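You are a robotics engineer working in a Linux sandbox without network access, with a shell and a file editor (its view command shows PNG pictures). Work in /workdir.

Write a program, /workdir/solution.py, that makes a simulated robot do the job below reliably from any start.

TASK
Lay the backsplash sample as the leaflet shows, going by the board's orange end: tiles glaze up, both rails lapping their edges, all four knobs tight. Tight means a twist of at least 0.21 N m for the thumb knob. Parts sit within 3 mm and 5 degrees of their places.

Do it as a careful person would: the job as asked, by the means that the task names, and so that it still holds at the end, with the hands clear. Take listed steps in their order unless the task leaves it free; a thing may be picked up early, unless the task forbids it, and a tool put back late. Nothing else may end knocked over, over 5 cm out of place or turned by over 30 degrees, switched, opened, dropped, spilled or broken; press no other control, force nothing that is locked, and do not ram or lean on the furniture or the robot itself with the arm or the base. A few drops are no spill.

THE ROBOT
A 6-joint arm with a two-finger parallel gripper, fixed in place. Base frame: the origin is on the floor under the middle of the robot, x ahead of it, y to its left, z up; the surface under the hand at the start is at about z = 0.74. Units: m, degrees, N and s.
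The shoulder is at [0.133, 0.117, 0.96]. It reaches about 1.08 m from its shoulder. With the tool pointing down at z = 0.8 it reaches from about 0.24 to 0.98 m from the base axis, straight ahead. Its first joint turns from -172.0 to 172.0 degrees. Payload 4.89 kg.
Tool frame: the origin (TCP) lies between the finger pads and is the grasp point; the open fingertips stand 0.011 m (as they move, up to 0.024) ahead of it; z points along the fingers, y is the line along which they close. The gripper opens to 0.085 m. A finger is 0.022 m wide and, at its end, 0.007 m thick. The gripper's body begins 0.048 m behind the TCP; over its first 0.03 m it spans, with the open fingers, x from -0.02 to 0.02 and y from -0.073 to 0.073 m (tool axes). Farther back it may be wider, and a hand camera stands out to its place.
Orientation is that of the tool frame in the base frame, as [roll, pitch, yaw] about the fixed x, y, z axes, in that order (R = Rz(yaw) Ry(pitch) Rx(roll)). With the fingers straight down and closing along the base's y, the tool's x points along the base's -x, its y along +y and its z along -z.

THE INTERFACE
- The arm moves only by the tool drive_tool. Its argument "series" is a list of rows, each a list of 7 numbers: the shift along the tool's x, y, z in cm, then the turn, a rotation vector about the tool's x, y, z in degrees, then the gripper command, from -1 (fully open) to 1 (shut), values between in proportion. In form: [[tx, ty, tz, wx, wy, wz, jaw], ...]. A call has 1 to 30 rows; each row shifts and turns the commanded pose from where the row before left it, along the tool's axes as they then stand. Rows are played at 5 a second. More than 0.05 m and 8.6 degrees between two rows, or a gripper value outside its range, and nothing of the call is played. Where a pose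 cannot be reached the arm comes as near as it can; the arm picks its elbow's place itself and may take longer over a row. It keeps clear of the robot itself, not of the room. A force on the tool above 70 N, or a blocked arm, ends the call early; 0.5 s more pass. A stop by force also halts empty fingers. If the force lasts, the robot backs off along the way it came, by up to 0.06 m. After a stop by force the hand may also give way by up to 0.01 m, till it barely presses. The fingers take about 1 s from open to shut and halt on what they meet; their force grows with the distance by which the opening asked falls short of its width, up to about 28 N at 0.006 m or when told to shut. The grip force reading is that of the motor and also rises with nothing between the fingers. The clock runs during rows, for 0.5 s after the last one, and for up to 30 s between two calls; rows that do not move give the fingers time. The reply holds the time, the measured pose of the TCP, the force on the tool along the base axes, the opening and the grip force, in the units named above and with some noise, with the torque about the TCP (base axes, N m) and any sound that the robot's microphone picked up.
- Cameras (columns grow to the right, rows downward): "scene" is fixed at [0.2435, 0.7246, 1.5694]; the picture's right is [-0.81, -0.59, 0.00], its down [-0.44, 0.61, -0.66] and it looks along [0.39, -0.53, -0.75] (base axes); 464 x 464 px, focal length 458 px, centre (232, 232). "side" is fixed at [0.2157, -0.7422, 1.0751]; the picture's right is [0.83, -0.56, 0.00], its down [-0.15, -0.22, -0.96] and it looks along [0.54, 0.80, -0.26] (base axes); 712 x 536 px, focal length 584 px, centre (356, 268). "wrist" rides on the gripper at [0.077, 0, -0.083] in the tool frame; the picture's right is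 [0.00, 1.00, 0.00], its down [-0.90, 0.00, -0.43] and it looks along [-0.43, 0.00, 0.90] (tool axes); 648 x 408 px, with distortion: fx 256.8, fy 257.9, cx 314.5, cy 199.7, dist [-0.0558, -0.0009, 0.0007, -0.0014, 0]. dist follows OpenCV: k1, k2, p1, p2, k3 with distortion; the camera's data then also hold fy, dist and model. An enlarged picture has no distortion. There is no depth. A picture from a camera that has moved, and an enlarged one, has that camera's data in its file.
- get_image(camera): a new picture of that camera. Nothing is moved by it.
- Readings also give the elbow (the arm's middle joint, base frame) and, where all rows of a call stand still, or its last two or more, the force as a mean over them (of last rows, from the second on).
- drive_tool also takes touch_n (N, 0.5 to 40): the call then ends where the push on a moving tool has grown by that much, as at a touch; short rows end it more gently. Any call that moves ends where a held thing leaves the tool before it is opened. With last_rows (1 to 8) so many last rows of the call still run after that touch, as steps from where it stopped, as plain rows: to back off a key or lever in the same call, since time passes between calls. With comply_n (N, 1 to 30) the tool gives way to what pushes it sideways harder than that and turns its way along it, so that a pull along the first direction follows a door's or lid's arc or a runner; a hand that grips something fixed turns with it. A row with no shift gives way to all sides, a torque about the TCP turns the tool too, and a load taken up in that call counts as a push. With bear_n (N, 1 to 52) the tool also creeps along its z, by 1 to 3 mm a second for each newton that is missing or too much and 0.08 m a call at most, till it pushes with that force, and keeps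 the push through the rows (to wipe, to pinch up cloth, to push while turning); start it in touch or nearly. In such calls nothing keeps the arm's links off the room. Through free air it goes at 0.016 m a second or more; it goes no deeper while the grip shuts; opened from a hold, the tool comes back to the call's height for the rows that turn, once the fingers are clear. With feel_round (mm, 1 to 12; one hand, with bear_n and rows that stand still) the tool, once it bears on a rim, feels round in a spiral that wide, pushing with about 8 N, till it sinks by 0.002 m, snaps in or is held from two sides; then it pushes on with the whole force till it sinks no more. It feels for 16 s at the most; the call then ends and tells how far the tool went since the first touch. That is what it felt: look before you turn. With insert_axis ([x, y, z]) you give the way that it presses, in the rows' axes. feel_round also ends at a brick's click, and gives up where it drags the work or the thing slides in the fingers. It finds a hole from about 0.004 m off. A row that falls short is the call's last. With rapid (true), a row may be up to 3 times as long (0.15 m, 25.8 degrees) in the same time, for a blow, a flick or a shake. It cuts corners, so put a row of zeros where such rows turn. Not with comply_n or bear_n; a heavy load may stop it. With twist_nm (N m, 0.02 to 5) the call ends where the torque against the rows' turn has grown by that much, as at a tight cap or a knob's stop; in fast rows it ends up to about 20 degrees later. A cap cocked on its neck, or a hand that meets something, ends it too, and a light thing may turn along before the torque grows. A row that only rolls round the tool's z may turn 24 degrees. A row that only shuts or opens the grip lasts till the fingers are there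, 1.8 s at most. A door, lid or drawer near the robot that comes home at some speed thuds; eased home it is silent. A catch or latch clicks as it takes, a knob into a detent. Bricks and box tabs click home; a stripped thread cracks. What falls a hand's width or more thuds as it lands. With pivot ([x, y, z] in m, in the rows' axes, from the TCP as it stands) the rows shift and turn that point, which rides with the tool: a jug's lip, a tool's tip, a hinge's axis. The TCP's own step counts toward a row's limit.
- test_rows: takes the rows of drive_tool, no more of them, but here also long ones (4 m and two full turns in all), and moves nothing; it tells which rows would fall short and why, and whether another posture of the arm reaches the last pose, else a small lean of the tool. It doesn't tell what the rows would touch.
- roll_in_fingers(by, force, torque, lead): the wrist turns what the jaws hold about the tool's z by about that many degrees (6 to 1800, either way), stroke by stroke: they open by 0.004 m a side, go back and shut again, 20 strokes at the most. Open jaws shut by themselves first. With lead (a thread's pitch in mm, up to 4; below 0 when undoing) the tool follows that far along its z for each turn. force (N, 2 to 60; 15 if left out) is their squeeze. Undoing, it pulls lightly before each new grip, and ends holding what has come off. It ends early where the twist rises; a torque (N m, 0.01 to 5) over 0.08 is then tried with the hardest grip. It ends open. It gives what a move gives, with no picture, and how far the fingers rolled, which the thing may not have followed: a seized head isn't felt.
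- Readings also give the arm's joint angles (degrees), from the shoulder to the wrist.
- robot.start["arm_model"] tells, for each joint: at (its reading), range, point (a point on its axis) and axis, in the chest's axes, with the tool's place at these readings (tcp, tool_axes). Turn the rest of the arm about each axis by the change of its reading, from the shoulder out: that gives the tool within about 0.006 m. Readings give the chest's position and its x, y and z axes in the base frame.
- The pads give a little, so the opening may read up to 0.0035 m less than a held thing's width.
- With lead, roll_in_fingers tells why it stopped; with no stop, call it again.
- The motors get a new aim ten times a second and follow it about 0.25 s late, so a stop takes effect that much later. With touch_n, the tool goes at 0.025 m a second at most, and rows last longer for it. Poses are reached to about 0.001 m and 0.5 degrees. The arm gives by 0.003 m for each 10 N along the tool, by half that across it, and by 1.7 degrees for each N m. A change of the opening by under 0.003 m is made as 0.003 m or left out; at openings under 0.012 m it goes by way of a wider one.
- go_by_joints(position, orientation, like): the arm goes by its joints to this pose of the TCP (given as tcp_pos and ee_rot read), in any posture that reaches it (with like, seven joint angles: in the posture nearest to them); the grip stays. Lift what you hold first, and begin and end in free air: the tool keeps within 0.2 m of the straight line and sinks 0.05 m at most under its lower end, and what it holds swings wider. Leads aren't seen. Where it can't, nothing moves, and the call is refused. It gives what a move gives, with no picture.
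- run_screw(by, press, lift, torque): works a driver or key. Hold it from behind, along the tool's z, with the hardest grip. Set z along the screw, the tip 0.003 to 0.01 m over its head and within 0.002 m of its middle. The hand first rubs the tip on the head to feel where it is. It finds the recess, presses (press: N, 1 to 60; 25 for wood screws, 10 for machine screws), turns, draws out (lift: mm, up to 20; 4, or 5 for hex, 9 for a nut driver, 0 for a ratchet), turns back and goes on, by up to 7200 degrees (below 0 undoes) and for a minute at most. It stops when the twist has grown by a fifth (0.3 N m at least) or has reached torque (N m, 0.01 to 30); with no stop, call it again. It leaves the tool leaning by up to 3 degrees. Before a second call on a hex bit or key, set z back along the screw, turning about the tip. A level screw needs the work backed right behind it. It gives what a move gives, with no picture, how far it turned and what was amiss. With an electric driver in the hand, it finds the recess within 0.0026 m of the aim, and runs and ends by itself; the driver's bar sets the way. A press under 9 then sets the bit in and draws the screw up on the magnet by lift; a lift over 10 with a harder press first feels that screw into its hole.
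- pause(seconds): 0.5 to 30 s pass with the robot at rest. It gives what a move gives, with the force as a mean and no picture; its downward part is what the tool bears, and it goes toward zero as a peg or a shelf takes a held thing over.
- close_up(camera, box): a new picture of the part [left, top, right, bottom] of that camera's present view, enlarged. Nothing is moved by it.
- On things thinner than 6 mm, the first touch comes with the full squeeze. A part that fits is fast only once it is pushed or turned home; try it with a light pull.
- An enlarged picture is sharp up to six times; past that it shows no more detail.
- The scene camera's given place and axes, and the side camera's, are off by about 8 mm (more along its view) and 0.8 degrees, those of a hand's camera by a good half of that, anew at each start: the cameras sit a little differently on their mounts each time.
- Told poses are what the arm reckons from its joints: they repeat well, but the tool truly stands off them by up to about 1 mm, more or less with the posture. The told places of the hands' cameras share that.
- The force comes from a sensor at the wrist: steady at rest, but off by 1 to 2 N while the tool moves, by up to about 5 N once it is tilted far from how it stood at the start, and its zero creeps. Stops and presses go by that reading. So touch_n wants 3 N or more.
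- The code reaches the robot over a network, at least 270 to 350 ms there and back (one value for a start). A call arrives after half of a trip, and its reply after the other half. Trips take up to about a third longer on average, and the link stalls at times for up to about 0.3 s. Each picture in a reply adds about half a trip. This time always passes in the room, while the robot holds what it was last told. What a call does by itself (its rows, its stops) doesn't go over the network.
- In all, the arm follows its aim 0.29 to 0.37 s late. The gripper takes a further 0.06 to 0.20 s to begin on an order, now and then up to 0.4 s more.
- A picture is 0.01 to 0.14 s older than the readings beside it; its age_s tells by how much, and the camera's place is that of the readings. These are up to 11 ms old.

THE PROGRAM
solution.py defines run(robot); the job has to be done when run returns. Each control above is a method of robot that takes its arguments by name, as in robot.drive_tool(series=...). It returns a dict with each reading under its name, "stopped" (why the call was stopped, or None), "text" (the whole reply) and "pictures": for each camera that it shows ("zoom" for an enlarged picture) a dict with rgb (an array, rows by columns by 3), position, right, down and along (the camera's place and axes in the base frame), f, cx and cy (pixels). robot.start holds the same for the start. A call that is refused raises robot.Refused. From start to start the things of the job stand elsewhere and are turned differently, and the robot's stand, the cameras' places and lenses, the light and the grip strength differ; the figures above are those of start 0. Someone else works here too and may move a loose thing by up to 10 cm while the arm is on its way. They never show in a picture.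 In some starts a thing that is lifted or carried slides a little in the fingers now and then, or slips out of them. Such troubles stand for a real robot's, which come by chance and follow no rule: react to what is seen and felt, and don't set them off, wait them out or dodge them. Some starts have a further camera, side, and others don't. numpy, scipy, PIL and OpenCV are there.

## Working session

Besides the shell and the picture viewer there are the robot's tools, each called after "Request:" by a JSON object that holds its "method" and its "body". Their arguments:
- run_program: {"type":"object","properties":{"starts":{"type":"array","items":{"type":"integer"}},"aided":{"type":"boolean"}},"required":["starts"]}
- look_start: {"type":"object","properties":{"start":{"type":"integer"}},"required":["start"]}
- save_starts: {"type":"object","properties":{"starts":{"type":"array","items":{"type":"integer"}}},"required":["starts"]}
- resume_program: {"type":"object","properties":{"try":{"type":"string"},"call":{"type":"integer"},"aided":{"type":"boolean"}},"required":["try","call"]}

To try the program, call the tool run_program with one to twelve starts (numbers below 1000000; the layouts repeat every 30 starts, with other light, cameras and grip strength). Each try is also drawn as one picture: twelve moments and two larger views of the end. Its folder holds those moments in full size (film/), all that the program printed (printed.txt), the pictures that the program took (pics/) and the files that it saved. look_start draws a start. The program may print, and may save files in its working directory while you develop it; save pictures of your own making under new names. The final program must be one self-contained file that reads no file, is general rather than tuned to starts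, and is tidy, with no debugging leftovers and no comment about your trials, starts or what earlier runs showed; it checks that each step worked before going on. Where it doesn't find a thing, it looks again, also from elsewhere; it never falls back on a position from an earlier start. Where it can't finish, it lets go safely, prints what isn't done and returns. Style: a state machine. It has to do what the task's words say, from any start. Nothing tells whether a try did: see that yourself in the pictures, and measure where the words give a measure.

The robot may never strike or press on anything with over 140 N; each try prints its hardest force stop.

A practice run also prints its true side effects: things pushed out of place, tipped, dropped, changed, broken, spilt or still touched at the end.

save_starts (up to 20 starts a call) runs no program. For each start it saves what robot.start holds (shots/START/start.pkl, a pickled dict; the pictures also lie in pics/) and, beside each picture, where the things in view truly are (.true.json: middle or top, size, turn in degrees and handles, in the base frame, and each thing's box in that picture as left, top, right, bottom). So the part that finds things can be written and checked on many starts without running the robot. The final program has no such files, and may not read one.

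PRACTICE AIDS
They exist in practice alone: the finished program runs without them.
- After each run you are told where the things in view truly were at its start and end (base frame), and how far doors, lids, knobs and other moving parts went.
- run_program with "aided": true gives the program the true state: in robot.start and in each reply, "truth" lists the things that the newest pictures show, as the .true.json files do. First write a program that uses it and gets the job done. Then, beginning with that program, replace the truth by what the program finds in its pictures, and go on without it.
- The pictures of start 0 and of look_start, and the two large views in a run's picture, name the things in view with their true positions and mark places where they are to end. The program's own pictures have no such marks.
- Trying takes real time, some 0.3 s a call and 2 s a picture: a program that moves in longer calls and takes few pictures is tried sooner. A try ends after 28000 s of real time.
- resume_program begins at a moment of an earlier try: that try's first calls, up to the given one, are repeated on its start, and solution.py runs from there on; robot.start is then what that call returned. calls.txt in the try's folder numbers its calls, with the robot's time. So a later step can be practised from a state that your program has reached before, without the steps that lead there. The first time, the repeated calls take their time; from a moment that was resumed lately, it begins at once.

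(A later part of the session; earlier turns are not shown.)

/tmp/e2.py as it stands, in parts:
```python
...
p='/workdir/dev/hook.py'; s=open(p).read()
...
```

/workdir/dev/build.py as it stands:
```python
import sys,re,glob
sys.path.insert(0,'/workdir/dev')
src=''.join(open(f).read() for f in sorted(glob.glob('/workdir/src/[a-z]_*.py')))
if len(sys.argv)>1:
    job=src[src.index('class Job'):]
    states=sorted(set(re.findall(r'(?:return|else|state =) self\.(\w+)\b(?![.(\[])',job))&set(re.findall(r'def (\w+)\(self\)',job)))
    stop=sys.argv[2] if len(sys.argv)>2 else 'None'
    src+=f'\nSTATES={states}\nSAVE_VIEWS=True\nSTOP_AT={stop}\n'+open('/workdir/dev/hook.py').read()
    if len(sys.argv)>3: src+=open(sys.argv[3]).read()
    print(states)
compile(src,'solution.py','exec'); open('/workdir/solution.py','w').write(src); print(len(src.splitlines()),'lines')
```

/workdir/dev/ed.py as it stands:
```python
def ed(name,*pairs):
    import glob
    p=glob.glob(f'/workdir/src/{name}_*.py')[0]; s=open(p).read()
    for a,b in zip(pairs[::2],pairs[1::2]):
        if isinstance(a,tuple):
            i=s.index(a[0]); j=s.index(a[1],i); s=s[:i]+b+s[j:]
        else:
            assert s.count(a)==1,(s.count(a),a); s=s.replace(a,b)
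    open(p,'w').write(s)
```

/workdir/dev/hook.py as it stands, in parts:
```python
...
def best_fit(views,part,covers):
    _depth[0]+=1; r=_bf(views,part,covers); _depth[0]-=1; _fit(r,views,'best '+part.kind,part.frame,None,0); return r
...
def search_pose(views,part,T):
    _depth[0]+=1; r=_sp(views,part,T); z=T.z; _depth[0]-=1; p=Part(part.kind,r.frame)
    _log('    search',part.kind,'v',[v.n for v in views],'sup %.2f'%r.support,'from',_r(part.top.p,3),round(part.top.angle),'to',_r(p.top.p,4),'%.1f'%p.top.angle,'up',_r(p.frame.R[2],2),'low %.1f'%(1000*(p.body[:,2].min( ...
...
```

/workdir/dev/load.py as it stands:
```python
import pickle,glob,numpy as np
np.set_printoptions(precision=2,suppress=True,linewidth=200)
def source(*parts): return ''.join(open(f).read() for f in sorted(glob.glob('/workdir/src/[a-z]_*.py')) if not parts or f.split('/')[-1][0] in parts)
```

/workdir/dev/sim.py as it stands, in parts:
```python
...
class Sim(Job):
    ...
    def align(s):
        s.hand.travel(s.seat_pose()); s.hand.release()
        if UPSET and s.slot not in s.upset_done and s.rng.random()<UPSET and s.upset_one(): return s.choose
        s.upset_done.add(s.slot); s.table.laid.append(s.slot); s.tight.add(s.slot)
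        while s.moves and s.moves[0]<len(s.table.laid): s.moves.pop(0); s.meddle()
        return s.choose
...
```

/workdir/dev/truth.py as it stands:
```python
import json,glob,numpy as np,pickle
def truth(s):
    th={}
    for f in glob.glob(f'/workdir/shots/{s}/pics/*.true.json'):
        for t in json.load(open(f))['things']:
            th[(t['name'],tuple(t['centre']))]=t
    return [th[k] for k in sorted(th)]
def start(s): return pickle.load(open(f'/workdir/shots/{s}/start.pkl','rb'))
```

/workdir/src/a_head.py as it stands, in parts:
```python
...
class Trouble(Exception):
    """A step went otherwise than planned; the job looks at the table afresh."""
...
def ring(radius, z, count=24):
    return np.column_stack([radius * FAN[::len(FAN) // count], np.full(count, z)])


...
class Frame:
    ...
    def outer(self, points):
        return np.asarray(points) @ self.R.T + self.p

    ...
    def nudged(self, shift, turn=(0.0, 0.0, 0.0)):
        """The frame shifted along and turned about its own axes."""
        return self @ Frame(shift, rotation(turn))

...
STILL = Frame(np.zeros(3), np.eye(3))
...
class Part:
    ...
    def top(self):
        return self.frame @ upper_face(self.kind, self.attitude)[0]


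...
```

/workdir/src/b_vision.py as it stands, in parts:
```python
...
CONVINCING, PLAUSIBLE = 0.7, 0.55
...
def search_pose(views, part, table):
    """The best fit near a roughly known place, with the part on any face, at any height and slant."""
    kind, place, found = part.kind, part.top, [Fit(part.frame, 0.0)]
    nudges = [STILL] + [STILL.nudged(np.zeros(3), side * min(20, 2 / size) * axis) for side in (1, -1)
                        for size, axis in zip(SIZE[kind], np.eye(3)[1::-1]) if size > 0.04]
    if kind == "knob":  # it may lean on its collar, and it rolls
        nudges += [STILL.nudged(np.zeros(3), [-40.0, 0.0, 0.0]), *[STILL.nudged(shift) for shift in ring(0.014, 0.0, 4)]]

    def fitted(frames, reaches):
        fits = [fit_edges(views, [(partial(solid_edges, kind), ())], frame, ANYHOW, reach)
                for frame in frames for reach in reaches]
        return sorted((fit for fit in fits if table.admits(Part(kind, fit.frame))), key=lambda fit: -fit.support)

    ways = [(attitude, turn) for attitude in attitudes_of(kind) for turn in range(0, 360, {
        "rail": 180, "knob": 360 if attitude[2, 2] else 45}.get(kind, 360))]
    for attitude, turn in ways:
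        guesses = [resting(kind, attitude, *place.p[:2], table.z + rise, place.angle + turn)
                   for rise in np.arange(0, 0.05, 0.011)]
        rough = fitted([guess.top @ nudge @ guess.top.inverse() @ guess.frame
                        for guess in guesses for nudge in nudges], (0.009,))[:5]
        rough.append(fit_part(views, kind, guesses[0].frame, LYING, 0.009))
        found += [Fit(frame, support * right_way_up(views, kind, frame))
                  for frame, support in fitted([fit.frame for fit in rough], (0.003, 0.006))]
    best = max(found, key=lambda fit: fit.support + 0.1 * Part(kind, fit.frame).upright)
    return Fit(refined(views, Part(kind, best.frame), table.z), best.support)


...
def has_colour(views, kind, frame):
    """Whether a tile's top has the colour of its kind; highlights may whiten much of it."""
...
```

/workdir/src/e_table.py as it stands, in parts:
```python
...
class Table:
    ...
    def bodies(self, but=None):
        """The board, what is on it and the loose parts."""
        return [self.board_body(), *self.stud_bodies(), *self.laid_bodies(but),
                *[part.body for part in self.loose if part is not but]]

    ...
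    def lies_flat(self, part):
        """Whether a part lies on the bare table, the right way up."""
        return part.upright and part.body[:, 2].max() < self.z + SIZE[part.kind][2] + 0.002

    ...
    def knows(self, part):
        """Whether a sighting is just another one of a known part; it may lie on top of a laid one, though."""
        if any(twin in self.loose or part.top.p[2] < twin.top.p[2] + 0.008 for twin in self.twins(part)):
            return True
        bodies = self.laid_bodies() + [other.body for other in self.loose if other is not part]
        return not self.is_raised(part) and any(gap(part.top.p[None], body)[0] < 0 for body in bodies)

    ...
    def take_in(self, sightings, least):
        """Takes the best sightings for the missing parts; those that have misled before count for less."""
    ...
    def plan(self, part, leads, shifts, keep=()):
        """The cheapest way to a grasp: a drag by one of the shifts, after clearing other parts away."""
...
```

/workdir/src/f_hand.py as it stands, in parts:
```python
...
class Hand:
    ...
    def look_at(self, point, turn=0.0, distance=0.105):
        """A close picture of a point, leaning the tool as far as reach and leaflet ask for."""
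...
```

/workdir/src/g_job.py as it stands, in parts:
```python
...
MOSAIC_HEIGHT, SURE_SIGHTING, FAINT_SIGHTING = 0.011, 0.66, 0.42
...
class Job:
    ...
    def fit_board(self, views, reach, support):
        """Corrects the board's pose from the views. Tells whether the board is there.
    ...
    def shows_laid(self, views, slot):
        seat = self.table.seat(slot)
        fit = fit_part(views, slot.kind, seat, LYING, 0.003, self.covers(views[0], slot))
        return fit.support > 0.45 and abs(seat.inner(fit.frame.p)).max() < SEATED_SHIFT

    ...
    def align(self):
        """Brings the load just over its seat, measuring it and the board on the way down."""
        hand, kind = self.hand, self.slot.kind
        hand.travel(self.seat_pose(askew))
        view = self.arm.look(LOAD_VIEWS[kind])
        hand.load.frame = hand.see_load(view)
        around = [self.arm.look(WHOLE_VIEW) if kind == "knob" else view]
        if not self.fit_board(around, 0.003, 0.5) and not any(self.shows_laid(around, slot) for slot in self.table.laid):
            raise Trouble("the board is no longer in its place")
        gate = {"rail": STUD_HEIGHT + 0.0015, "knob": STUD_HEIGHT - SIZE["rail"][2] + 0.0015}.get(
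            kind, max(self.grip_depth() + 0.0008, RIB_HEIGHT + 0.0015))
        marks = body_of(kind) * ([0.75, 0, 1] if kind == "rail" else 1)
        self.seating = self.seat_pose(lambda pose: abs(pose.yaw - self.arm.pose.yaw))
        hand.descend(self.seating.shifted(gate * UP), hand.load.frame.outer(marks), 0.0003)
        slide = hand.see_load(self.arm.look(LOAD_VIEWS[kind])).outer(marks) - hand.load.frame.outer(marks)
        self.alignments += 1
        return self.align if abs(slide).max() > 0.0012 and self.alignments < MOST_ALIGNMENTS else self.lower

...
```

View /tmp/m.png

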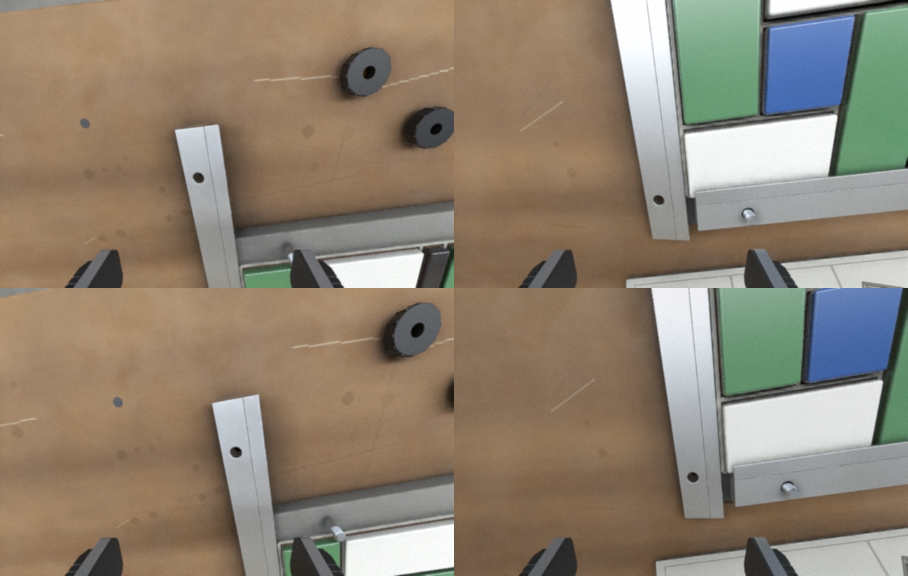

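```bash
cd /workdir && for f in runs/02[0-5]_start*/log.txt; do awk -v f=$f '/ plan /{k=$3} / drag [0-9]/{d=1} d&&/tip pose/{t=$0} d&&/feel/{split(f,a,"/"); print a[2],k,$3,$4,$5,$6,$7,$8,$9,$10, substr(t,index(t,"pose")); d=0}' $f; done | cut -c1-170 | awk '{print}' | sort -k2,2 -s | tail -70
```

```text
022_start137 blue -0.52 xy [0.2, -0.3] F [-1.2, 0.5, 1.4] pose [0.905, 0.518, 0.779] yaw 31 lean [10.0, -17.0] shift [-120.0, 0.0, 0.0]
022_start142 blue -0.1 xy [-0.3, -0.2] F [0.6, 0.2, 0.6] pose [0.953, -0.182, 0.777] yaw 30 lean [0.0, 0.0] shift [-22.6, 8.2, 0.0]
022_start142 blue 0.01 xy [0.7, 0.2] F [-0.9, 1.3, -1.6] pose [0.953, 0.513, 0.779] yaw 30 lean [17.0, -30.0] shift [-135.3, -49.3, 0.0]
022_start144 blue -0.06 xy [-0.3, -0.4] F [0.4, 0.6, 0.5] pose [0.908, 0.434, 0.778] yaw 27 lean [5.0, -11.0] shift [-52.6, -19.2, 0.0]
022_start146 blue 0.04 xy [-0.3, -0.2] F [-1.0, -0.8, 1.1] pose [0.889, 0.425, 0.779] yaw 27 lean [5.0, -11.0] shift [-40.0, 0.0, 0.0]
022_start148 blue None xy [0.6, -0.2] F [-0.8, 1.6, -0.6] pose [0.906, 0.342, 0.777] yaw 46 lean [-0.0, 0.0] shift [-23.6, 4.2, 0.0]
022_start148 blue -0.46 xy [-0.3, 0.2] F [-0.3, 1.7, -0.3] pose [0.92, -0.347, 0.778] yaw -22 lean [-4.0, -11.0] shift [-30.1, 10.9, 0.0]
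022_start148 blue -0.16 xy [0.2, -0.1] F [-0.4, 1.5, 0.0] pose [0.973, 0.266, 0.778] yaw 16 lean [3.0, -12.0] shift [-48.5, -28.0, 0.0]
023_start152 blue 0.13 xy [-0.4, -0.0] F [0.1, -0.5, 1.1] pose [0.943, -0.283, 0.778] yaw -18 lean [-4.0, -11.0] shift [-30.1, 10.9, 0.0]
023_start152 blue -0.19 xy [-0.1, -0.3] F [-0.2, -0.4, 1.5] pose [0.998, 0.42, 0.779] yaw 24 lean [14.0, -32.0] shift [-173.3, 30.6, 0.0]
023_start154 blue -0.17 xy [-0.0, -0.1] F [-0.4, 0.2, 1.1] pose [0.962, -0.321, 0.779] yaw -19 lean [-4.0, -11.0] shift [-75.2, -27.4, 0.0]
023_start154 blue -0.07 xy [0.8, 0.1] F [0.4, -0.4, 0.8] pose [0.934, 0.471, 0.78] yaw 28 lean [13.0, -25.0] shift [-90.1, -52.0, 0.0]
023_start158 blue -0.78 xy [-0.1, -0.0] F [0.9, 2.1, 0.1] pose [0.909, 0.6, 0.779] yaw -125 lean [24.0, -34.0] shift [-150.4, -54.7, 0.0]
023_start161 blue -0.02 xy [-0.0, 0.9] F [0.4, 0.1, 0.8] pose [0.919, 0.45, 0.78] yaw 28 lean [9.0, -18.0] shift [-69.3, -40.0, 0.0]
023_start161 blue None xy [0.6, -0.8] F [-0.4, 0.4, 0.4] pose [0.844, 0.36, 0.788] yaw 10 lean [-0.0, 0.0] shift [-64.0, 0.0, 0.0]
023_start165 blue -0.22 xy [0.2, 0.2] F [-0.1, 0.0, -0.3] pose [0.884, 0.5, 0.78] yaw 31 lean [10.0, -17.0] shift [-67.7, -24.6, 0.0]
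023_start167 blue -0.12 xy [-0.3, -0.2] F [-0.4, 0.8, -1.4] pose [0.906, 0.518, 0.779] yaw 31 lean [10.0, -17.0] shift [-120.0, 0.0, 0.0]
023_start171 blue -0.26 xy [0.3, -0.2] F [-0.3, -0.1, 0.4] pose [0.983, -0.229, 0.779] yaw -14 lean [-3.0, -12.0] shift [-52.6, 19.2, 0.0]
023_start171 blue -0.42 xy [-0.1, -0.5] F [-0.5, -0.1, 1.0] pose [0.932, 0.475, 0.779] yaw 29 lean [10.0, -18.0] shift [-79.7, -66.8, 0.0]
023_start177 blue -0.46 xy [0.1, -0.4] F [0.3, -0.3, 0.1] pose [0.906, 0.398, 0.779] yaw 25 lean [5.0, -11.0] shift [-25.7, -30.6, 0.0]
023_start177 blue -0.22 xy [0.2, 0.0] F [0.1, 0.9, -0.2] pose [0.986, -0.301, 0.779] yaw -18 lean [-6.0, -19.0] shift [-94.5, -16.7, 0.0]
025_start183 blue 0.13 xy [0.0, 0.2] F [0.3, -0.2, 2.4] pose [0.949, 0.461, 0.779] yaw 27 lean [13.0, -25.0] shift [-105.2, -38.3, 0.0]
025_start189 blue -0.16 xy [-0.3, 0.1] F [-0.5, -0.4, 0.4] pose [0.967, -0.212, 0.779] yaw -13 lean [-3.0, -12.0] shift [-37.6, 13.7, 0.0]
025_start189 blue -0.98 xy [-0.1, 0.0] F [0.5, 0.8, 0.8] pose [0.978, 0.496, 0.78] yaw -131 lean [20.0, -37.0] shift [-150.4, -54.7, 0.0]
025_start194 blue -0.07 xy [-0.0, -0.3] F [-0.2, -0.4, 0.6] pose [0.957, 0.283, 0.779] yaw 17 lean [4.0, -11.0] shift [-48.0, 0.0, 0.0]
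025_start199 blue 0.18 xy [-0.5, 0.1] F [-0.2, 0.4, 0.9] pose [0.973, -0.322, 0.779] yaw -19 lean [-7.0, -19.0] shift [-103.9, -60.0, 0.0]
025_start199 blue -0.48 xy [0.1, -0.5] F [-0.9, 0.6, 0.3] pose [1.045, 0.282, 0.78] yaw -144 lean [10.0, -34.0] shift [-165.4, 60.2, 0.0]
025_start203 blue -0.5 xy [0.3, -0.4] F [0.1, 0.0, 1.8] pose [0.891, 0.375, 0.777] yaw 55 lean [-0.0, 0.0] shift [-22.6, 8.2, 0.0]
025_start208 blue 0.1 xy [0.6, 0.2] F [0.3, 0.6, 0.0] pose [0.908, 0.336, 0.777] yaw 46 lean [-0.0, 0.0] shift [-12.0, -20.8, 0.0]
025_start208 blue -0.06 xy [0.3, -0.1] F [0.4, -0.2, 0.4] pose [0.919, -0.347, 0.779] yaw -22 lean [-4.0, -11.0] shift [-30.1, 10.9, 0.0]
022_start125 green 0.1 xy [-0.4, 0.0] F [0.7, 1.0, -0.3] pose [0.87, -0.421, 0.777] yaw 39 lean [0.0, 0.0] shift [-12.3, 10.3, 0.0]
022_start142 green -0.07 xy [0.0, 0.1] F [0.6, 0.7, 0.3] pose [0.96, -0.291, 0.779] yaw -18 lean [-4.0, -11.0] shift [-45.1, 16.4, 0.0]
022_start148 green -0.2 xy [0.1, -0.0] F [-1.5, 2.2, 4.4] pose [0.841, -0.475, 0.777] yaw 13 lean [0.0, 0.0] shift [-8.0, 13.9, 0.0]
023_start167 green -0.1 xy [-0.1, 0.1] F [-0.2, 1.3, -1.0] pose [0.691, -0.094, 0.777] yaw 0 lean [0.0, 0.0] shift [-8.2, -22.6, 0.0]
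025_start189 green -0.47 xy [-0.3, 0.0] F [-1.8, -1.6, 4.1] pose [0.671, 0.689, 0.779] yaw 48 lean [9.0, -8.0] shift [-15.8, -2.8, 0.0]
025_start199 green -0.06 xy [0.1, -0.1] F [-0.6, -0.8, 0.7] pose [0.928, -0.309, 0.779] yaw -19 lean [-4.0, -11.0] shift [-15.0, 5.5, 0.0]
025_start208 green 0.03 xy [-0.1, -0.2] F [-0.3, -0.5, -0.4] pose [0.847, -0.477, 0.779] yaw -31 lean [-6.0, -10.0] shift [-5.5, 15.0, 0.0]
023_start158 knob -0.5 xy [0.0, -0.1] F [0.4, -0.1, 0.0] pose [0.591, 0.264, 0.793] yaw 64 lean [-0.0, 0.0] shift [-30.1, 10.9, 0.0]
023_start158 knob -2.2 xy [-0.7, -0.0] F [-0.7, 0.5, -0.4] pose [0.584, 0.265, 0.793] yaw 65 lean [-0.0, 0.0] shift [-22.6, 8.2, 0.0]
023_start158 knob -2.3 xy [0.4, -0.0] F [-0.5, 0.0, -0.6] pose [0.576, 0.267, 0.793] yaw 65 lean [-0.0, 0.0] shift [-13.9, -8.0, 0.0]
023_start158 knob -2.2 xy [0.2, -0.0] F [-1.0, 0.1, 1.0] pose [0.588, 0.289, 0.793] yaw -43 lean [-0.0, 0.0] shift [-22.6, 8.2, 0.0]
023_start161 knob -2.4 xy [0.1, -0.2] F [0.1, -0.8, 0.5] pose [0.574, 0.041, 0.794] yaw -74 lean [-0.0, 0.0] shift [-12.0, -20.8, 0.0]
023_start177 knob -0.1 xy [-0.4, 0.1] F [0.4, -0.5, 1.2] pose [0.641, 0.088, 0.781] yaw 9 lean [-0.0, 0.0] shift [-7.5, -2.7, 0.0]
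022_start142 rail -0.5 xy [-0.3, -0.2] F [-0.3, -0.2, 3.1] pose [0.793, -0.103, 0.781] yaw 0 lean [0.0, 0.0] shift [-5.5, -15.0, 0.0]
022_start148 rail -0.5 xy [0.1, -0.2] F [0.6, 0.5, -1.0] pose [0.706, -0.248, 0.781] yaw 0 lean [0.0, 0.0] shift [4.0, -6.9, 0.0]
023_start165 rail -0.7 xy [-0.7, -0.3] F [-0.7, 0.7, -0.1] pose [0.731, 0.402, 0.781] yaw 0 lean [-0.0, 0.0] shift [12.3, 10.3, 0.0]
023_start165 rail -0.6 xy [0.0, -0.2] F [-0.2, 0.4, -0.1] pose [0.899, 0.067, 0.781] yaw 79 lean [-0.0, 0.0] shift [15.8, 2.8, 0.0]
023_start171 rail -0.6 xy [0.1, 0.1] F [-0.1, -0.4, 1.2] pose [0.736, 0.347, 0.781] yaw 0 lean [-0.0, 0.0] shift [5.1, 6.1, 0.0]
025_start189 rail 1.6 xy [-0.1, -0.5] F [-1.0, -0.9, 2.7] pose [0.794, -0.081, 0.781] yaw 10 lean [0.0, 0.0] shift [-0.0, -8.0, 0.0]
025_start189 rail 1.8 xy [0.5, -0.1] F [0.1, -1.3, 0.6] pose [0.784, -0.084, 0.781] yaw 10 lean [0.0, 0.0] shift [-2.7, -7.5, 0.0]
025_start189 rail 1.11 xy [0.5, -0.3] F [-0.6, -1.5, 1.0] pose [0.795, -0.06, 0.783] yaw 3 lean [0.0, 0.0] shift [-0.0, -32.0, 0.0]
025_start189 rail 1.9 xy [0.4, 0.1] F [0.0, -0.8, 0.7] pose [0.807, -0.06, 0.781] yaw 4 lean [0.0, 0.0] shift [10.9, -30.1, 0.0]
025_start208 rail -0.4 xy [0.4, -0.2] F [-0.2, 0.5, -0.6] pose [0.705, -0.248, 0.781] yaw 0 lean [0.0, 0.0] shift [4.0, -6.9, 0.0]
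022_start125 white 0.18 xy [-0.1, 0.1] F [0.5, 1.8, 0.2] pose [0.916, 0.5, 0.779] yaw 30 lean [10.0, -17.0] shift [-83.1, -48.0, 0.0]
022_start126 white -0.68 xy [-0.3, -0.5] F [1.0, 1.2, 0.1] pose [0.936, 0.561, 0.779] yaw -127 lean [23.0, -35.0] shift [-142.8, -52.0, 0.0]
022_start132 white -0.12 xy [0.4, 0.3] F [-1.0, -0.2, -0.2] pose [0.917, 0.497, 0.779] yaw 30 lean [10.0, -17.0] shift [-90.2, -32.8, 0.0]
022_start137 white -0.62 xy [0.1, 0.1] F [-0.9, 0.5, 1.6] pose [0.802, 0.654, 0.779] yaw 41 lean [13.0, -15.0] shift [-67.4, -56.6, 0.0]
022_start142 white -0.22 xy [-0.2, 0.5] F [0.0, 1.0, 0.1] pose [0.812, 0.608, 0.779] yaw 39 lean [13.0, -16.0] shift [-46.3, -55.2, 0.0]
022_start144 white 0.14 xy [-0.7, -0.7] F [-0.2, 0.5, 0.6] pose [0.78, 0.582, 0.778] yaw 39 lean [8.0, -9.0] shift [-12.0, -20.8, 0.0]
022_start146 white 0.04 xy [-0.4, 0.1] F [-0.8, 0.0, 0.9] pose [0.856, 0.53, 0.779] yaw 34 lean [7.0, -10.0] shift [-28.0, -48.5, 0.0]
023_start152 white -0.1 xy [-0.1, -0.1] F [0.5, -0.2, 0.2] pose [0.798, 0.332, 0.777] yaw 2 lean [-0.0, 0.0] shift [2.8, 15.8, 0.0]
023_start152 white -0.07 xy [-0.3, -0.3] F [-0.1, 0.5, 1.2] pose [0.811, 0.555, 0.778] yaw 37 lean [7.0, -10.0] shift [-24.5, -20.6, 0.0]
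023_start158 white -0.0 xy [0.0, -0.1] F [-0.2, 0.0, 0.2] pose [0.563, -0.109, 0.777] yaw 4 lean [0.0, 0.0] shift [-0.0, -16.0, 0.0]
023_start167 white -0.02 xy [-0.1, 0.1] F [-0.4, 0.9, -1.7] pose [0.805, 0.654, 0.779] yaw 41 lean [13.0, -15.0] shift [-48.0, -83.1, 0.0]
023_start171 white -0.12 xy [0.3, -0.3] F [-0.5, 0.2, 2.4] pose [0.782, 0.642, 0.779] yaw 42 lean [13.0, -15.0] shift [-55.2, -46.3, 0.0]
023_start177 white -0.2 xy [0.0, 0.2] F [-0.1, 0.0, 0.7] pose [0.764, 0.337, 0.777] yaw -11 lean [-0.0, 0.0] shift [0.0, 32.0, 0.0]
023_start177 white -0.4 xy [-0.6, 0.1] F [0.2, -0.3, 0.4] pose [0.754, 0.301, 0.777] yaw -0 lean [-0.0, 0.0] shift [8.2, 22.6, 0.0]
025_start189 white -0.17 xy [0.4, -0.4] F [0.0, -0.5, 0.5] pose [0.819, 0.549, 0.779] yaw 36 lean [7.0, -10.0] shift [-25.7, -30.6, 0.0]
025_start199 white 0.08 xy [-0.7, 0.0] F [-0.8, 0.1, -0.3] pose [0.895, 0.502, 0.779] yaw 31 lean [10.0, -17.0] shift [-61.3, -51.4, 0.0]
025_start208 white 0.1 xy [-0.1, -0.1] F [0.3, 0.4, -0.6] pose [0.739, 0.297, 0.777] yaw 6 lean [-0.0, 0.0] shift [15.4, 18.4, 0.0]
```

```bash
cd /workdir && python - <<'E'
import sys; sys.path.insert(0,'dev')
from ed import ed
ed('g',('''        table, part = self.table, self.plan.part
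        ends = ''','''        for other in table.loose:
            if other is not part and table.lies_flat(other)'''),'''        table, part = self.table, self.plan.part
        sighted, stray = part.top.p, not table.lies_flat(part)
        table.misled.append(sighted)  # till the part has been found there
        ends = (-0.12, 0.12) if part.kind == "rail" else (0.0,)
        views = [self.hand.look_at(part.top.outer([end, 0.0, 0.0])) for end in ends]
        fit, least = None, CONVINCING
        if not stray and part.kind not in self.upset:
            fit = best_fit(views, part, table.bodies(part)[1:])
        if fit is None or fit.support < least:
            views += [self.hand.look_at(sighted, turn) for turn in (-70, 70)]
            fit, least = search_pose(views, part, table), PLAUSIBLE
        self.sightings = [(score, other) for score, other in self.sightings
                          if other.kind != part.kind or np.linalg.norm((other.top.p - sighted)[:2]) > 0.012]
        part.frame, part.measured = fit.frame, True
        if fit.support < least or not has_colour(views, part.kind, fit.frame) or table.knows(part):
            table.loose.remove(part)
            if not stray:
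                raise Trouble(f"the {part.kind} part isn't where it was seen")
            table.take_in(self.sightings, FAINT_SIGHTING)
            return self.choose
        table.misled.pop()
''')
E
sed -i 's/s.seat_pose())/s.seat_pose(askew))/' dev/sim.py; python dev/build.py dev "lambda J: False" >/dev/null; (time OMP_NUM_THREADS=1 timeout 550 python dev/sim.py 0 2) 2>&1 | tail -12 | cut -c1-200
```

```text
2

real	1m40.438s
user	3m13.945s
sys	0m1.173s
```

```bash
cd /workdir && sed -n '72,150p' src/b_vision.py; cat dev/build.py; python dev/build.py; awk 'length>120{print FILENAME":"FNR": "length}' src/*.py; python -m pyflakes solution.py 2>&1 | head; python - <<'E'
import ast,re,collections
s=open('/workdir/solution.py').read(); t=ast.parse(s)
names=collections.Counter(re.findall(r'[A-Za-z_]\w*',s))
defs=set()
for n in ast.walk(t):
    if isinstance(n,(ast.FunctionDef,ast.ClassDef)): defs.add(n.name)
    if isinstance(n,ast.Name) and isinstance(n.ctx,ast.Store): defs.add(n.id)
    if isinstance(n,ast.Attribute) and isinstance(n.ctx,ast.Store): defs.add(n.attr)
    if isinstance(n,ast.arg): defs.add(n.arg)
print([d for d in defs if names[d]<2])
E
```

```text
def round_edge(centre, radius, step, weight=1.0, count=36):
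    outward = ring(1.0, 0.0, count)
    return Edges(centre + radius * outward, np.cross(UP, outward), outward,
                 np.tile(step, (count, 1)), np.full(count, weight / count))


def joined(tables):
    return type(tables[0])(*[np.concatenate(column) for column in zip(*tables)])


def chosen(edges, keep):
    return Edges(*[column[keep] for column in edges])


def block_edges(xs, ys, eye, rounding, depth, far_step, near_step, near_weight, inset):
    """Outline of a block: the top's rounded edge where a side is hidden, else a line on the side."""
    edges = []
    corners = np.array([(xs[0], ys[0], 0), (xs[1], ys[0], 0), (xs[1], ys[1], 0), (xs[0], ys[1], 0)])
    for start, end in zip(corners, np.roll(corners, -1, axis=0)):
        along = unit(end - start)
        outward = np.cross(along, UP)
        beyond = (eye - start) @ outward
        if beyond > 0.1 * eye[2]:
            shift, step, weight = -depth * UP, near_step, near_weight
        else:
            grazing = unit(eye[2] * outward - beyond * UP)
            shift, step, weight = rounding * (grazing - outward - UP), far_step, 1.0
        edges.append(straight_edge(start + inset * along + shift, end - inset * along + shift,
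                                   outward, step, weight))
    return edges


def part_edges(kind, eye):
    """The edges of a part that show from the eye, all in the part's frame."""
    length, width, _ = SIZE[kind]
    bloom = BLOOM if kind in ("liner", "white", "rail") else 0.0
    xs, ys = [(-size / 2 - bloom, size / 2 + bloom) for size in (length, width)]
    if kind in TILES:
        clay_shows = 0.02 if kind == "liner" else 0.4  # in shade, clay is as dark as the black glaze
        return joined(block_edges(xs, ys, eye, GLAZE_ROUND, CLAY_SHOWS_FROM, ANY_STEP, REDDER, clay_shows, 0.003))
    if kind == "rail":
        holes = [round_edge([x, y, 0.0], RAIL_HOLE_RADIUS - BLOOM, BRIGHTER, 2.0) for x, y in RAIL_HOLES]
        return joined(block_edges(xs, ys, eye, 0.0, 0.0, ANY_STEP, ANY_STEP, 0.5, 0.002) + holes)
    rim = round_edge(np.zeros(3), width / 2, BRIGHTER, 2.0, 72)
    facing = rim.outward @ eye > width / 2
    rim.points[facing, 2] = -KNOB_GRIP_HEIGHT
    rim.weight[facing] *= 0.3
    return joined([rim, round_edge(np.zeros(3), KNOB_BORE_RADIUS, ANY_STEP, 2.0)])


def held_edges(kind, eye):
    """A held part's edges. A tile's nearer ones count for more: its far end is easily taken for a rib."""
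    edges = part_edges(kind, eye)
    distance = np.linalg.norm(edges.points - eye, axis=1)
    return edges._replace(weight=edges.weight * (distance.min() / distance) ** (4 if kind in TILES else 0))


def prism(outline, top, bottom, rounding=0.0, warm=False):
    """A convex piece of a part: its faces, and points along its edges with the two faces at each."""
    upper, lower = [np.column_stack([outline[:, :2], np.full(len(outline), z)]) for z in (top, bottom)]
    ahead = np.roll(upper, -1, axis=0) - upper
    sides, rows = unit(np.cross(ahead, UP)), []
    for i, side in enumerate(sides):
        for start, span, other in ((upper[i], ahead[i], UP), (lower[i], ahead[i], -UP),
                                   (upper[i], lower[i] - upper[i], sides[i - 1])):
            length = np.linalg.norm(span)
            count = int(np.clip(length / 0.004, 1, 24))
            rows += [(start + (k + 0.5) / count * span, span / length, (side, other), length ** 0.7 / count)
                     for k in range(count)]
    return Piece(np.vstack([sides, UP, -UP]), np.append(np.sum(sides * upper, axis=1), [top, -bottom]),
                 rounding, warm, *map(np.array, zip(*rows)))


def pieces_of(kind):
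    """A part as convex pieces; clay and brass are warm in colour."""
    length, width, height = SIZE[kind]
    if kind == "knob":
        return [prism(ring(width / 2, 0.0, 16), 0.0, -KNOB_GRIP_HEIGHT),
                prism(ring(KNOB_COLLAR_RADIUS, 0.0, 16), -KNOB_GRIP_HEIGHT, -height, warm=True)]
import sys,re,glob
sys.path.insert(0,'/workdir/dev')
src=''.join(open(f).read() for f in sorted(glob.glob('/workdir/src/[a-z]_*.py')))
if len(sys.argv)>1:
    job=src[src.index('class Job'):]
    states=sorted(set(re.findall(r'(?:return|else|state =) self\.(\w+)\b(?![.(\[])',job))&set(re.findall(r'def (\w+)\(self\)',job)))
    stop=sys.argv[2] if len(sys.argv)>2 else 'None'
    src+=f'\nSTATES={states}\nSAVE_VIEWS=True\nSTOP_AT={stop}\n'+open('/workdir/dev/hook.py').read()
    if len(sys.argv)>3: src+=open(sys.argv[3]).read()
    print(states)
compile(src,'solution.py','exec'); open('/workdir/solution.py','w').write(src); print(len(src.splitlines()),'lines')
1984 lines
src/b_vision.py:331: 121
src/g_job.py:309: 121
python3.13: No module named pyflakes
['__matmul__']
```

```bash
cd /workdir && sed -n '331p' src/b_vision.py; sed -n '308,309p' src/g_job.py; python - <<'E'
import sys; sys.path.insert(0,'dev')
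from ed import ed
ed('b','''        nudges += [STILL.nudged(np.zeros(3), [-40.0, 0.0, 0.0]), *[STILL.nudged(shift) for shift in ring(0.014, 0.0, 4)]]
''','''        nudges += [STILL.nudged(np.zeros(3), [-40.0, 0.0, 0.0]), *map(STILL.nudged, ring(0.014, 0.0, 4))]
''')
ed('g','''        if not self.fit_board(around, 0.003, 0.5) and not any(self.shows_laid(around, slot) for slot in self.table.laid):
''','''        if not (self.fit_board(around, 0.003, 0.5) or any(self.shows_laid(around, slot) for slot in self.table.laid)):
''')
E
awk 'length>120{print FILENAME":"FNR": "length}' src/*.py; cat dev/x_drop.py; ls shots | wc -l; ls; python dev/build.py dev "lambda J: False" dev/x_drop.py | tail -1
```

```text
        nudges += [STILL.nudged(np.zeros(3), [-40.0, 0.0, 0.0]), *[STILL.nudged(shift) for shift in ring(0.014, 0.0, 4)]]
        around = [self.arm.look(WHOLE_VIEW) if kind == "knob" else view]
        if not self.fit_board(around, 0.003, 0.5) and not any(self.shows_laid(around, slot) for slot in self.table.laid):

_rng=np.random.default_rng(); _dropped=set(); _follow=Arm.follow
DROP_P=dict(liner=1,blue=.7,green=.35,white=.35,rail=1,knob=1)
def _f(arm,poses,touch=None,pressing=False):
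    J=_J[0]
    if _S[0]=='align' and J.hand.load is not None and touch is None and len(poses)>6 and J.slot not in _dropped:
        _dropped.add(J.slot)
        if _rng.random()<DROP_P[J.slot.kind]:
            k=int(_rng.integers(3,len(poses))); ps=poses[:k+3]
            steps=[a.inverse()@b for a,b in zip([arm.aim,*ps],ps)]+[STILL]*4
            op=float(np.clip(1-2*(arm.width+.012)/WIDE_OPEN,-1,1))
            rows=[[*(100*s.p).tolist(),*rotation_vector(s.R).tolist(),1. if i<k else op] for i,s in enumerate(steps)]
            for i in range(0,len(rows),30): arm.reading=arm.robot.drive_tool(series=rows[i:i+30])
            arm.take_stock(); arm.opening=arm.width
            raise Trouble('DEVDROP %s at %s'%(J.slot.kind,_r(poses[k].p,3)))
    return _follow(arm,poses,touch,pressing)
Arm.follow=_f
30
dev
pics
runs
shots
solution.py
src
src_bak1
src_bak2
src_bak3
src_bak4
src_bak5
src_bak6
src_bak7
src_bak8
start0
2094 lines
```

```bash
cd /workdir && ls shots/3 shots/3/pics; python - <<'E'
import json,glob
from PIL import Image
d=json.load(open(glob.glob('/workdir/shots/3/pics/*scene*.true.json')[0]))
print(str(d)[:900])
ims=[]
for s in sorted(glob.glob('/workdir/shots/*'),key=lambda p:int(p.split('/')[-1])):
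    f=glob.glob(s+'/pics/*scene*.true.json')[0]; d=json.load(open(f))
    th=d if isinstance(d,list) else d.get('things',d)
    th=th if isinstance(th,list) else [dict(v,name=k) for k,v in th.items()]
    l=[t for t in th if 'leaf' in str(t.get('name','')) or 'sheet' in str(t.get('name',''))]
    if l: print(s[-3:],[ (t['name'],t.get('box')) for t in l][:1],end=' ')
E
```

```text
shots/3:
pics
start.pkl

shots/3/pics:
000_scene.json
000_scene.png
000_scene.true.json
000_side.json
000_side.png
000_side.true.json
000_wrist.json
000_wrist.png
000_wrist.true.json
{'time_s': 0.0, 'things': [{'name': 'tile sample board', 'centre': [0.699, 0.086, 0.764], 'size': [0.386, 0.224, 0.048], 'yaw': 89.0, 'tilt': 0, 'foot_top_z': [0.74, 0.788], 'box': [160, 139, 327, 269]}, {'name': 'black liner tile', 'centre': [0.534, 0.157, 0.746], 'size': [0.016, 0.16, 0.013], 'yaw': -20.0, 'tilt': 0, 'foot_top_z': [0.74, 0.753], 'box': [159, 188, 180, 237]}, {'name': 'blue square tile', 'centre': [0.955, 0.463, 0.746], 'size': [0.05, 0.05, 0.013], 'yaw': 83.0, 'tilt': 0, 'foot_top_z': [0.74, 0.753], 'box': [215, 87, 237, 103]}, {'name': 'green long tile', 'centre': [0.523, 0.462, 0.746], 'size': [0.105, 0.05, 0.013], 'yaw': -12.0, 'tilt': 0, 'foot_top_z': [0.74, 0.753], 'box': [82, 138, 125, 163]}, {'name': 'green long tile', 'centre': [0.569, 0.583, 0.746], 'size': [0.105, 0.05, 0.013], 'yaw': 124.0, 'tilt': 0, 'foot_top_z': [0.74, 0.753], 'box': [77, 114, 117, 133]},
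```

Request:
{"method": "run_program", "body": {"starts": [214,229,237,222]}}

```text
start 214: the program ran to its end; ended at 4379 s after 1467 calls; force stops 0; side effects: none; picture: runs/026_start214/film.png
truly, at the start (base frame, m): tile sample board middle [0.818, 0.062, 0.764], turned -94.0 degrees; black liner tile middle [0.657, 0.081, 0.746], turned -4.0 degrees; blue square tile middle [0.94, 0.473, 0.746], turned 38.0 degrees; green long tile middle [0.638, 0.368, 0.746], turned -13.0 degrees; green long tile middle [0.622, 0.488, 0.746], turned -31.0 degrees; white long tile middle [0.828, 0.377, 0.746], turned 20.0 degrees; white long tile middle [0.818, 0.508, 0.746], turned 90.0 degrees; blue square tile middle [0.959, -0.318, 0.746], turned 1.0 degrees; white long tile middle [0.635, -0.296, 0.746], turned 1.0 degrees; white long tile middle [0.671, -0.41, 0.746], turned -63.0 degrees; green long tile middle [0.822, -0.288, 0.746], turned 10.0 degrees; green long tile middle [0.81, -0.401, 0.746], turned -56.0 degrees; edge rail middle [0.74, 0.298, 0.748], turned 179.0 degrees; edge rail middle [0.734, -0.205, 0.748], turned -3.0 degrees; thumb knob middle [0.644, 0.196, 0.748], turned -121.0 degrees; thumb knob middle [0.54, 0.089, 0.748], turned -150.0 degrees
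truly, at the end (base frame, m): tile sample board middle [0.817, 0.062, 0.764], turned -94.0 degrees; black liner tile middle [0.816, 0.051, 0.766], turned -94.0 degrees; blue square tile middle [0.809, -0.041, 0.766], turned -4.0 degrees; green long tile middle [0.841, 0.011, 0.766], turned -4.0 degrees; green long tile middle [0.779, -0.095, 0.766], turned 176.0 degrees; white long tile middle [0.757, -0.01, 0.766], turned 87.0 degrees; white long tile middle [0.863, -0.072, 0.766], turned -94.0 degrees; blue square tile middle [0.822, 0.144, 0.766], turned -4.0 degrees; white long tile middle [0.846, 0.088, 0.766], turned -4.0 degrees; white long tile middle [0.798, 0.202, 0.766], turned -4.0 degrees; green long tile middle [0.766, 0.12, 0.766], turned 87.0 degrees; green long tile middle [0.88, 0.168, 0.766], turned -94.0 degrees; edge rail middle [0.724, 0.057, 0.768], turned -94.0 degrees; edge rail middle [0.908, 0.045, 0.768], turned 86.0 degrees; thumb knob middle [0.728, 0.188, 0.785], turned -143.0 degrees; thumb knob middle [0.71, -0.072, 0.785], turned -175.0 degrees
align: DEVDROP liner at [0.663, 0.079, 0.823]
align: DEVDROP blue at [0.853, 0.346, 0.82]
align: DEVDROP green at [0.757, -0.014, 0.82]
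align: DEVDROP white at [0.756, 0.274, 0.82]
inspect: the rail part isn't where it was seen
drag: the white part isn't felt in its place
align: DEVDROP rail at [0.861, -0.039, 0.825]
align: DEVDROP rail at [0.699, 0.301, 0.826]
align: DEVDROP knob at [0.676, 0.192, 0.826]
align: stopped in row 12: the held thing left the tool; the commanded pose is now the measured one
align: DEVDROP knob at [0.702, -0.069, 0.832]
align: DEVDROP knob at [0.77, 0.009, 0.832]
align: DEVDROP knob at [0.78, -0.1, 0.832]
The sample is laid.

start 229: the program ran to its end; ended at 5294 s after 1825 calls; force stops 0; side effects: none; picture: runs/026_start229/film.png
truly, at the start (base frame, m): tile sample board middle [0.854, 0.068, 0.764], turned -90.0 degrees; black liner tile middle [0.694, -0.005, 0.746], turned 2.0 degrees; blue square tile middle [1.051, 0.283, 0.746], turned -158.0 degrees; green long tile middle [0.657, 0.393, 0.746], turned -92.0 degrees; green long tile middle [0.666, 0.568, 0.746], turned -35.0 degrees; white long tile middle [0.854, 0.373, 0.746], turned -7.0 degrees; white long tile middle [0.896, 0.506, 0.746], turned 94.0 degrees; blue square tile middle [0.974, -0.319, 0.746], turned 68.0 degrees; white long tile middle [0.677, -0.308, 0.746], turned 8.0 degrees; white long tile middle [0.696, -0.445, 0.746], turned -111.0 degrees; green long tile middle [0.856, -0.279, 0.746], turned -1.0 degrees; green long tile middle [0.807, -0.422, 0.746], turned -86.0 degrees; edge rail middle [0.779, 0.299, 0.748], turned -179.0 degrees; edge rail middle [0.824, -0.193, 0.748], turned 1.0 degrees; thumb knob middle [0.698, 0.227, 0.748], turned -96.0 degrees; thumb knob middle [0.67, 0.148, 0.748], turned -64.0 degrees
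truly, at the end (base frame, m): tile sample board middle [0.851, 0.068, 0.764], turned -90.0 degrees; black liner tile middle [0.851, 0.058, 0.766], turned 90.0 degrees; blue square tile middle [0.852, -0.036, 0.766], turned -179.0 degrees; green long tile middle [0.825, -0.091, 0.766], turned 180.0 degrees; green long tile middle [0.879, 0.02, 0.766], turned 1.0 degrees; white long tile middle [0.878, 0.096, 0.766], turned 0.0 degrees; white long tile middle [0.796, -0.009, 0.766], turned -90.0 degrees; blue square tile middle [0.85, 0.151, 0.766], turned 91.0 degrees; white long tile middle [0.822, 0.206, 0.766], turned 1.0 degrees; white long tile middle [0.907, -0.063, 0.766], turned 90.0 degrees; green long tile middle [0.905, 0.18, 0.766], turned -90.0 degrees; green long tile middle [0.796, 0.123, 0.766], turned 91.0 degrees; edge rail middle [0.759, 0.056, 0.768], turned -90.0 degrees; edge rail middle [0.943, 0.058, 0.768], turned 91.0 degrees; thumb knob middle [0.95, -0.071, 0.785], turned 177.0 degrees; thumb knob middle [0.753, 0.187, 0.785], turned -101.0 degrees
align: DEVDROP liner at [0.767, 0.023, 0.823]
align: stopped in row 12: the held thing left the tool; the commanded pose is now the measured one
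align: DEVDROP green at [0.77, 0.175, 0.821]
align: DEVDROP green at [0.864, 0.34, 0.814]
align: DEVDROP white at [0.76, -0.329, 0.82]
align: DEVDROP rail at [0.884, -0.061, 0.826]
align: DEVDROP rail at [0.731, 0.252, 0.827]
align: DEVDROP knob at [0.665, 0.152, 0.82]
align: DEVDROP knob at [0.728, -0.095, 0.833]
align: DEVDROP knob at [0.867, 0.162, 0.833]
align: DEVDROP knob at [0.854, 0.021, 0.832]
The sample is laid.

start 237: the program ran to its end; ended at 4752 s after 1668 calls; force stops 0; side effects: none; picture: runs/026_start237/film.png
truly, at the start (base frame, m): tile sample board middle [0.765, -0.006, 0.764], turned -95.0 degrees; black liner tile middle [0.561, 0.034, 0.746], turned -153.0 degrees; blue square tile middle [0.903, 0.399, 0.746], turned -138.0 degrees; green long tile middle [0.58, 0.35, 0.746], turned 169.0 degrees; green long tile middle [0.596, 0.486, 0.746], turned 86.0 degrees; white long tile middle [0.765, 0.331, 0.746], turned -11.0 degrees; white long tile middle [0.727, 0.51, 0.746], turned 28.0 degrees; blue square tile middle [0.989, -0.3, 0.746], turned 23.0 degrees; white long tile middle [0.578, -0.348, 0.746], turned 21.0 degrees; white long tile middle [0.659, -0.491, 0.746], turned 74.0 degrees; green long tile middle [0.709, -0.325, 0.746], turned 6.0 degrees; green long tile middle [0.811, -0.471, 0.746], turned -92.0 degrees; edge rail middle [0.778, 0.252, 0.748], turned 179.0 degrees; edge rail middle [0.73, -0.246, 0.748], turned -2.0 degrees; thumb knob middle [0.529, 0.193, 0.748], turned 48.0 degrees; thumb knob middle [0.599, 0.179, 0.748], turned -82.0 degrees
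truly, at the end (base frame, m): tile sample board middle [0.764, -0.006, 0.764], turned -95.0 degrees; black liner tile middle [0.764, -0.016, 0.766], turned -95.0 degrees; blue square tile middle [0.771, 0.077, 0.766], turned 175.0 degrees; green long tile middle [0.714, 0.054, 0.766], turned -96.0 degrees; green long tile middle [0.83, 0.099, 0.766], turned -95.0 degrees; white long tile middle [0.702, -0.076, 0.766], turned -95.0 degrees; white long tile middle [0.794, 0.019, 0.766], turned -4.0 degrees; blue square tile middle [0.755, -0.109, 0.766], turned -5.0 degrees; white long tile middle [0.749, 0.134, 0.766], turned -5.0 degrees; white long tile middle [0.807, -0.142, 0.766], turned -95.0 degrees; green long tile middle [0.723, -0.161, 0.766], turned 176.0 degrees; green long tile middle [0.787, -0.057, 0.766], turned -6.0 degrees; edge rail middle [0.671, -0.008, 0.768], turned -95.0 degrees; edge rail middle [0.855, -0.024, 0.768], turned 85.0 degrees; thumb knob middle [0.849, -0.154, 0.785], turned 6.0 degrees; thumb knob middle [0.654, -0.137, 0.785], turned -98.0 degrees
align: DEVDROP liner at [0.56, 0.034, 0.817]
align: stopped in row 12: the held thing left the tool; the commanded pose is now the measured one
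align: DEVDROP blue at [0.819, 0.231, 0.821]
align: DEVDROP blue at [0.755, -0.109, 0.82]
align: the green part has slid in the fingers
pick: the green part is no longer in its place
align: DEVDROP white at [0.76, 0.269, 0.82]
align: DEVDROP white at [0.75, 0.166, 0.821]
align: DEVDROP rail at [0.737, -0.192, 0.826]
align: DEVDROP rail at [0.72, 0.195, 0.826]
inspect: the rail part isn't where it was seen
inspect: the rail part isn't where it was seen
inspect: the rail part isn't where it was seen
align: DEVDROP knob at [0.618, 0.129, 0.826]
align: DEVDROP knob at [0.581, -0.087, 0.814]
align: DEVDROP knob at [0.742, 0.015, 0.832]
align: DEVDROP knob at [0.806, -0.109, 0.832]
The sample is laid.

start 222: the program ran to its end; ended at 4475 s after 1566 calls; force stops 0; side effects: none; picture: runs/026_start222/film.png
truly, at the start (base frame, m): tile sample board middle [0.842, 0.004, 0.764], turned -87.0 degrees; black liner tile middle [0.691, -0.033, 0.746], turned 1.0 degrees; blue square tile middle [1.035, 0.382, 0.746], turned -87.0 degrees; green long tile middle [0.692, 0.378, 0.746], turned -8.0 degrees; green long tile middle [0.683, 0.511, 0.746], turned 14.0 degrees; white long tile middle [0.871, 0.364, 0.746], turned 11.0 degrees; white long tile middle [0.924, 0.501, 0.746], turned -135.0 degrees; blue square tile middle [0.923, -0.404, 0.746], turned 30.0 degrees; white long tile middle [0.675, -0.329, 0.746], turned 2.0 degrees; white long tile middle [0.647, -0.442, 0.746], turned -11.0 degrees; green long tile middle [0.829, -0.323, 0.746], turned 3.0 degrees; green long tile middle [0.812, -0.421, 0.746], turned 22.0 degrees; edge rail middle [0.807, 0.254, 0.748], turned -178.0 degrees; edge rail middle [0.782, -0.25, 0.748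], turned -4.0 degrees; thumb knob middle [0.682, 0.17, 0.748], turned 112.0 degrees; thumb knob middle [0.656, 0.094, 0.748], turned -90.0 degrees
truly, at the end (base frame, m): tile sample board middle [0.841, 0.004, 0.764], turned -87.0 degrees; black liner tile middle [0.842, -0.006, 0.766], turned 92.0 degrees; blue square tile middle [0.846, -0.098, 0.766], turned -87.0 degrees; green long tile middle [0.784, 0.057, 0.766], turned 93.0 degrees; green long tile middle [0.892, 0.117, 0.766], turned -87.0 degrees; white long tile middle [0.867, 0.034, 0.766], turned 2.0 degrees; white long tile middle [0.902, -0.123, 0.766], turned 93.0 degrees; blue square tile middle [0.837, 0.088, 0.766], turned 92.0 degrees; white long tile middle [0.79, -0.072, 0.766], turned 93.0 degrees; white long tile middle [0.807, 0.141, 0.766], turned 3.0 degrees; green long tile middle [0.871, -0.042, 0.766], turned 3.0 degrees; green long tile middle [0.821, -0.154, 0.766], turned 3.0 degrees; edge rail middle [0.933, -0.001, 0.768], turned 92.0 degrees; edge rail middle [0.75, -0.01, 0.768], turned -87.0 degrees; thumb knob middle [0.75, -0.14, 0.785], turned -85.0 degrees; thumb knob middle [0.945, -0.131, 0.785], turned 145.0 degrees
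align: DEVDROP liner at [0.72, -0.027, 0.824]
park: stopped in row 12: the held thing left the tool; the commanded pose is now the measured one
align: DEVDROP blue at [0.847, -0.098, 0.82]
align: DEVDROP green at [0.892, 0.105, 0.82]
align: DEVDROP white at [0.663, -0.384, 0.82]
align: DEVDROP white at [0.844, -0.17, 0.82]
park: stopped in row 8: the held thing left the tool; the commanded pose is now the measured one
inspect: the white part isn't where it was seen
align: DEVDROP rail at [0.799, -0.208, 0.827]
align: DEVDROP rail at [0.754, -0.025, 0.827]
align: DEVDROP knob at [0.682, 0.17, 0.819]
align: DEVDROP knob at [0.73, -0.055, 0.832]
align: DEVDROP knob at [0.783, 0.11, 0.833]
align: DEVDROP knob at [0.648, 0.089, 0.826]
align: stopped in row 6: the held thing left the tool; the commanded pose is now the measured one
The sample is laid.
```

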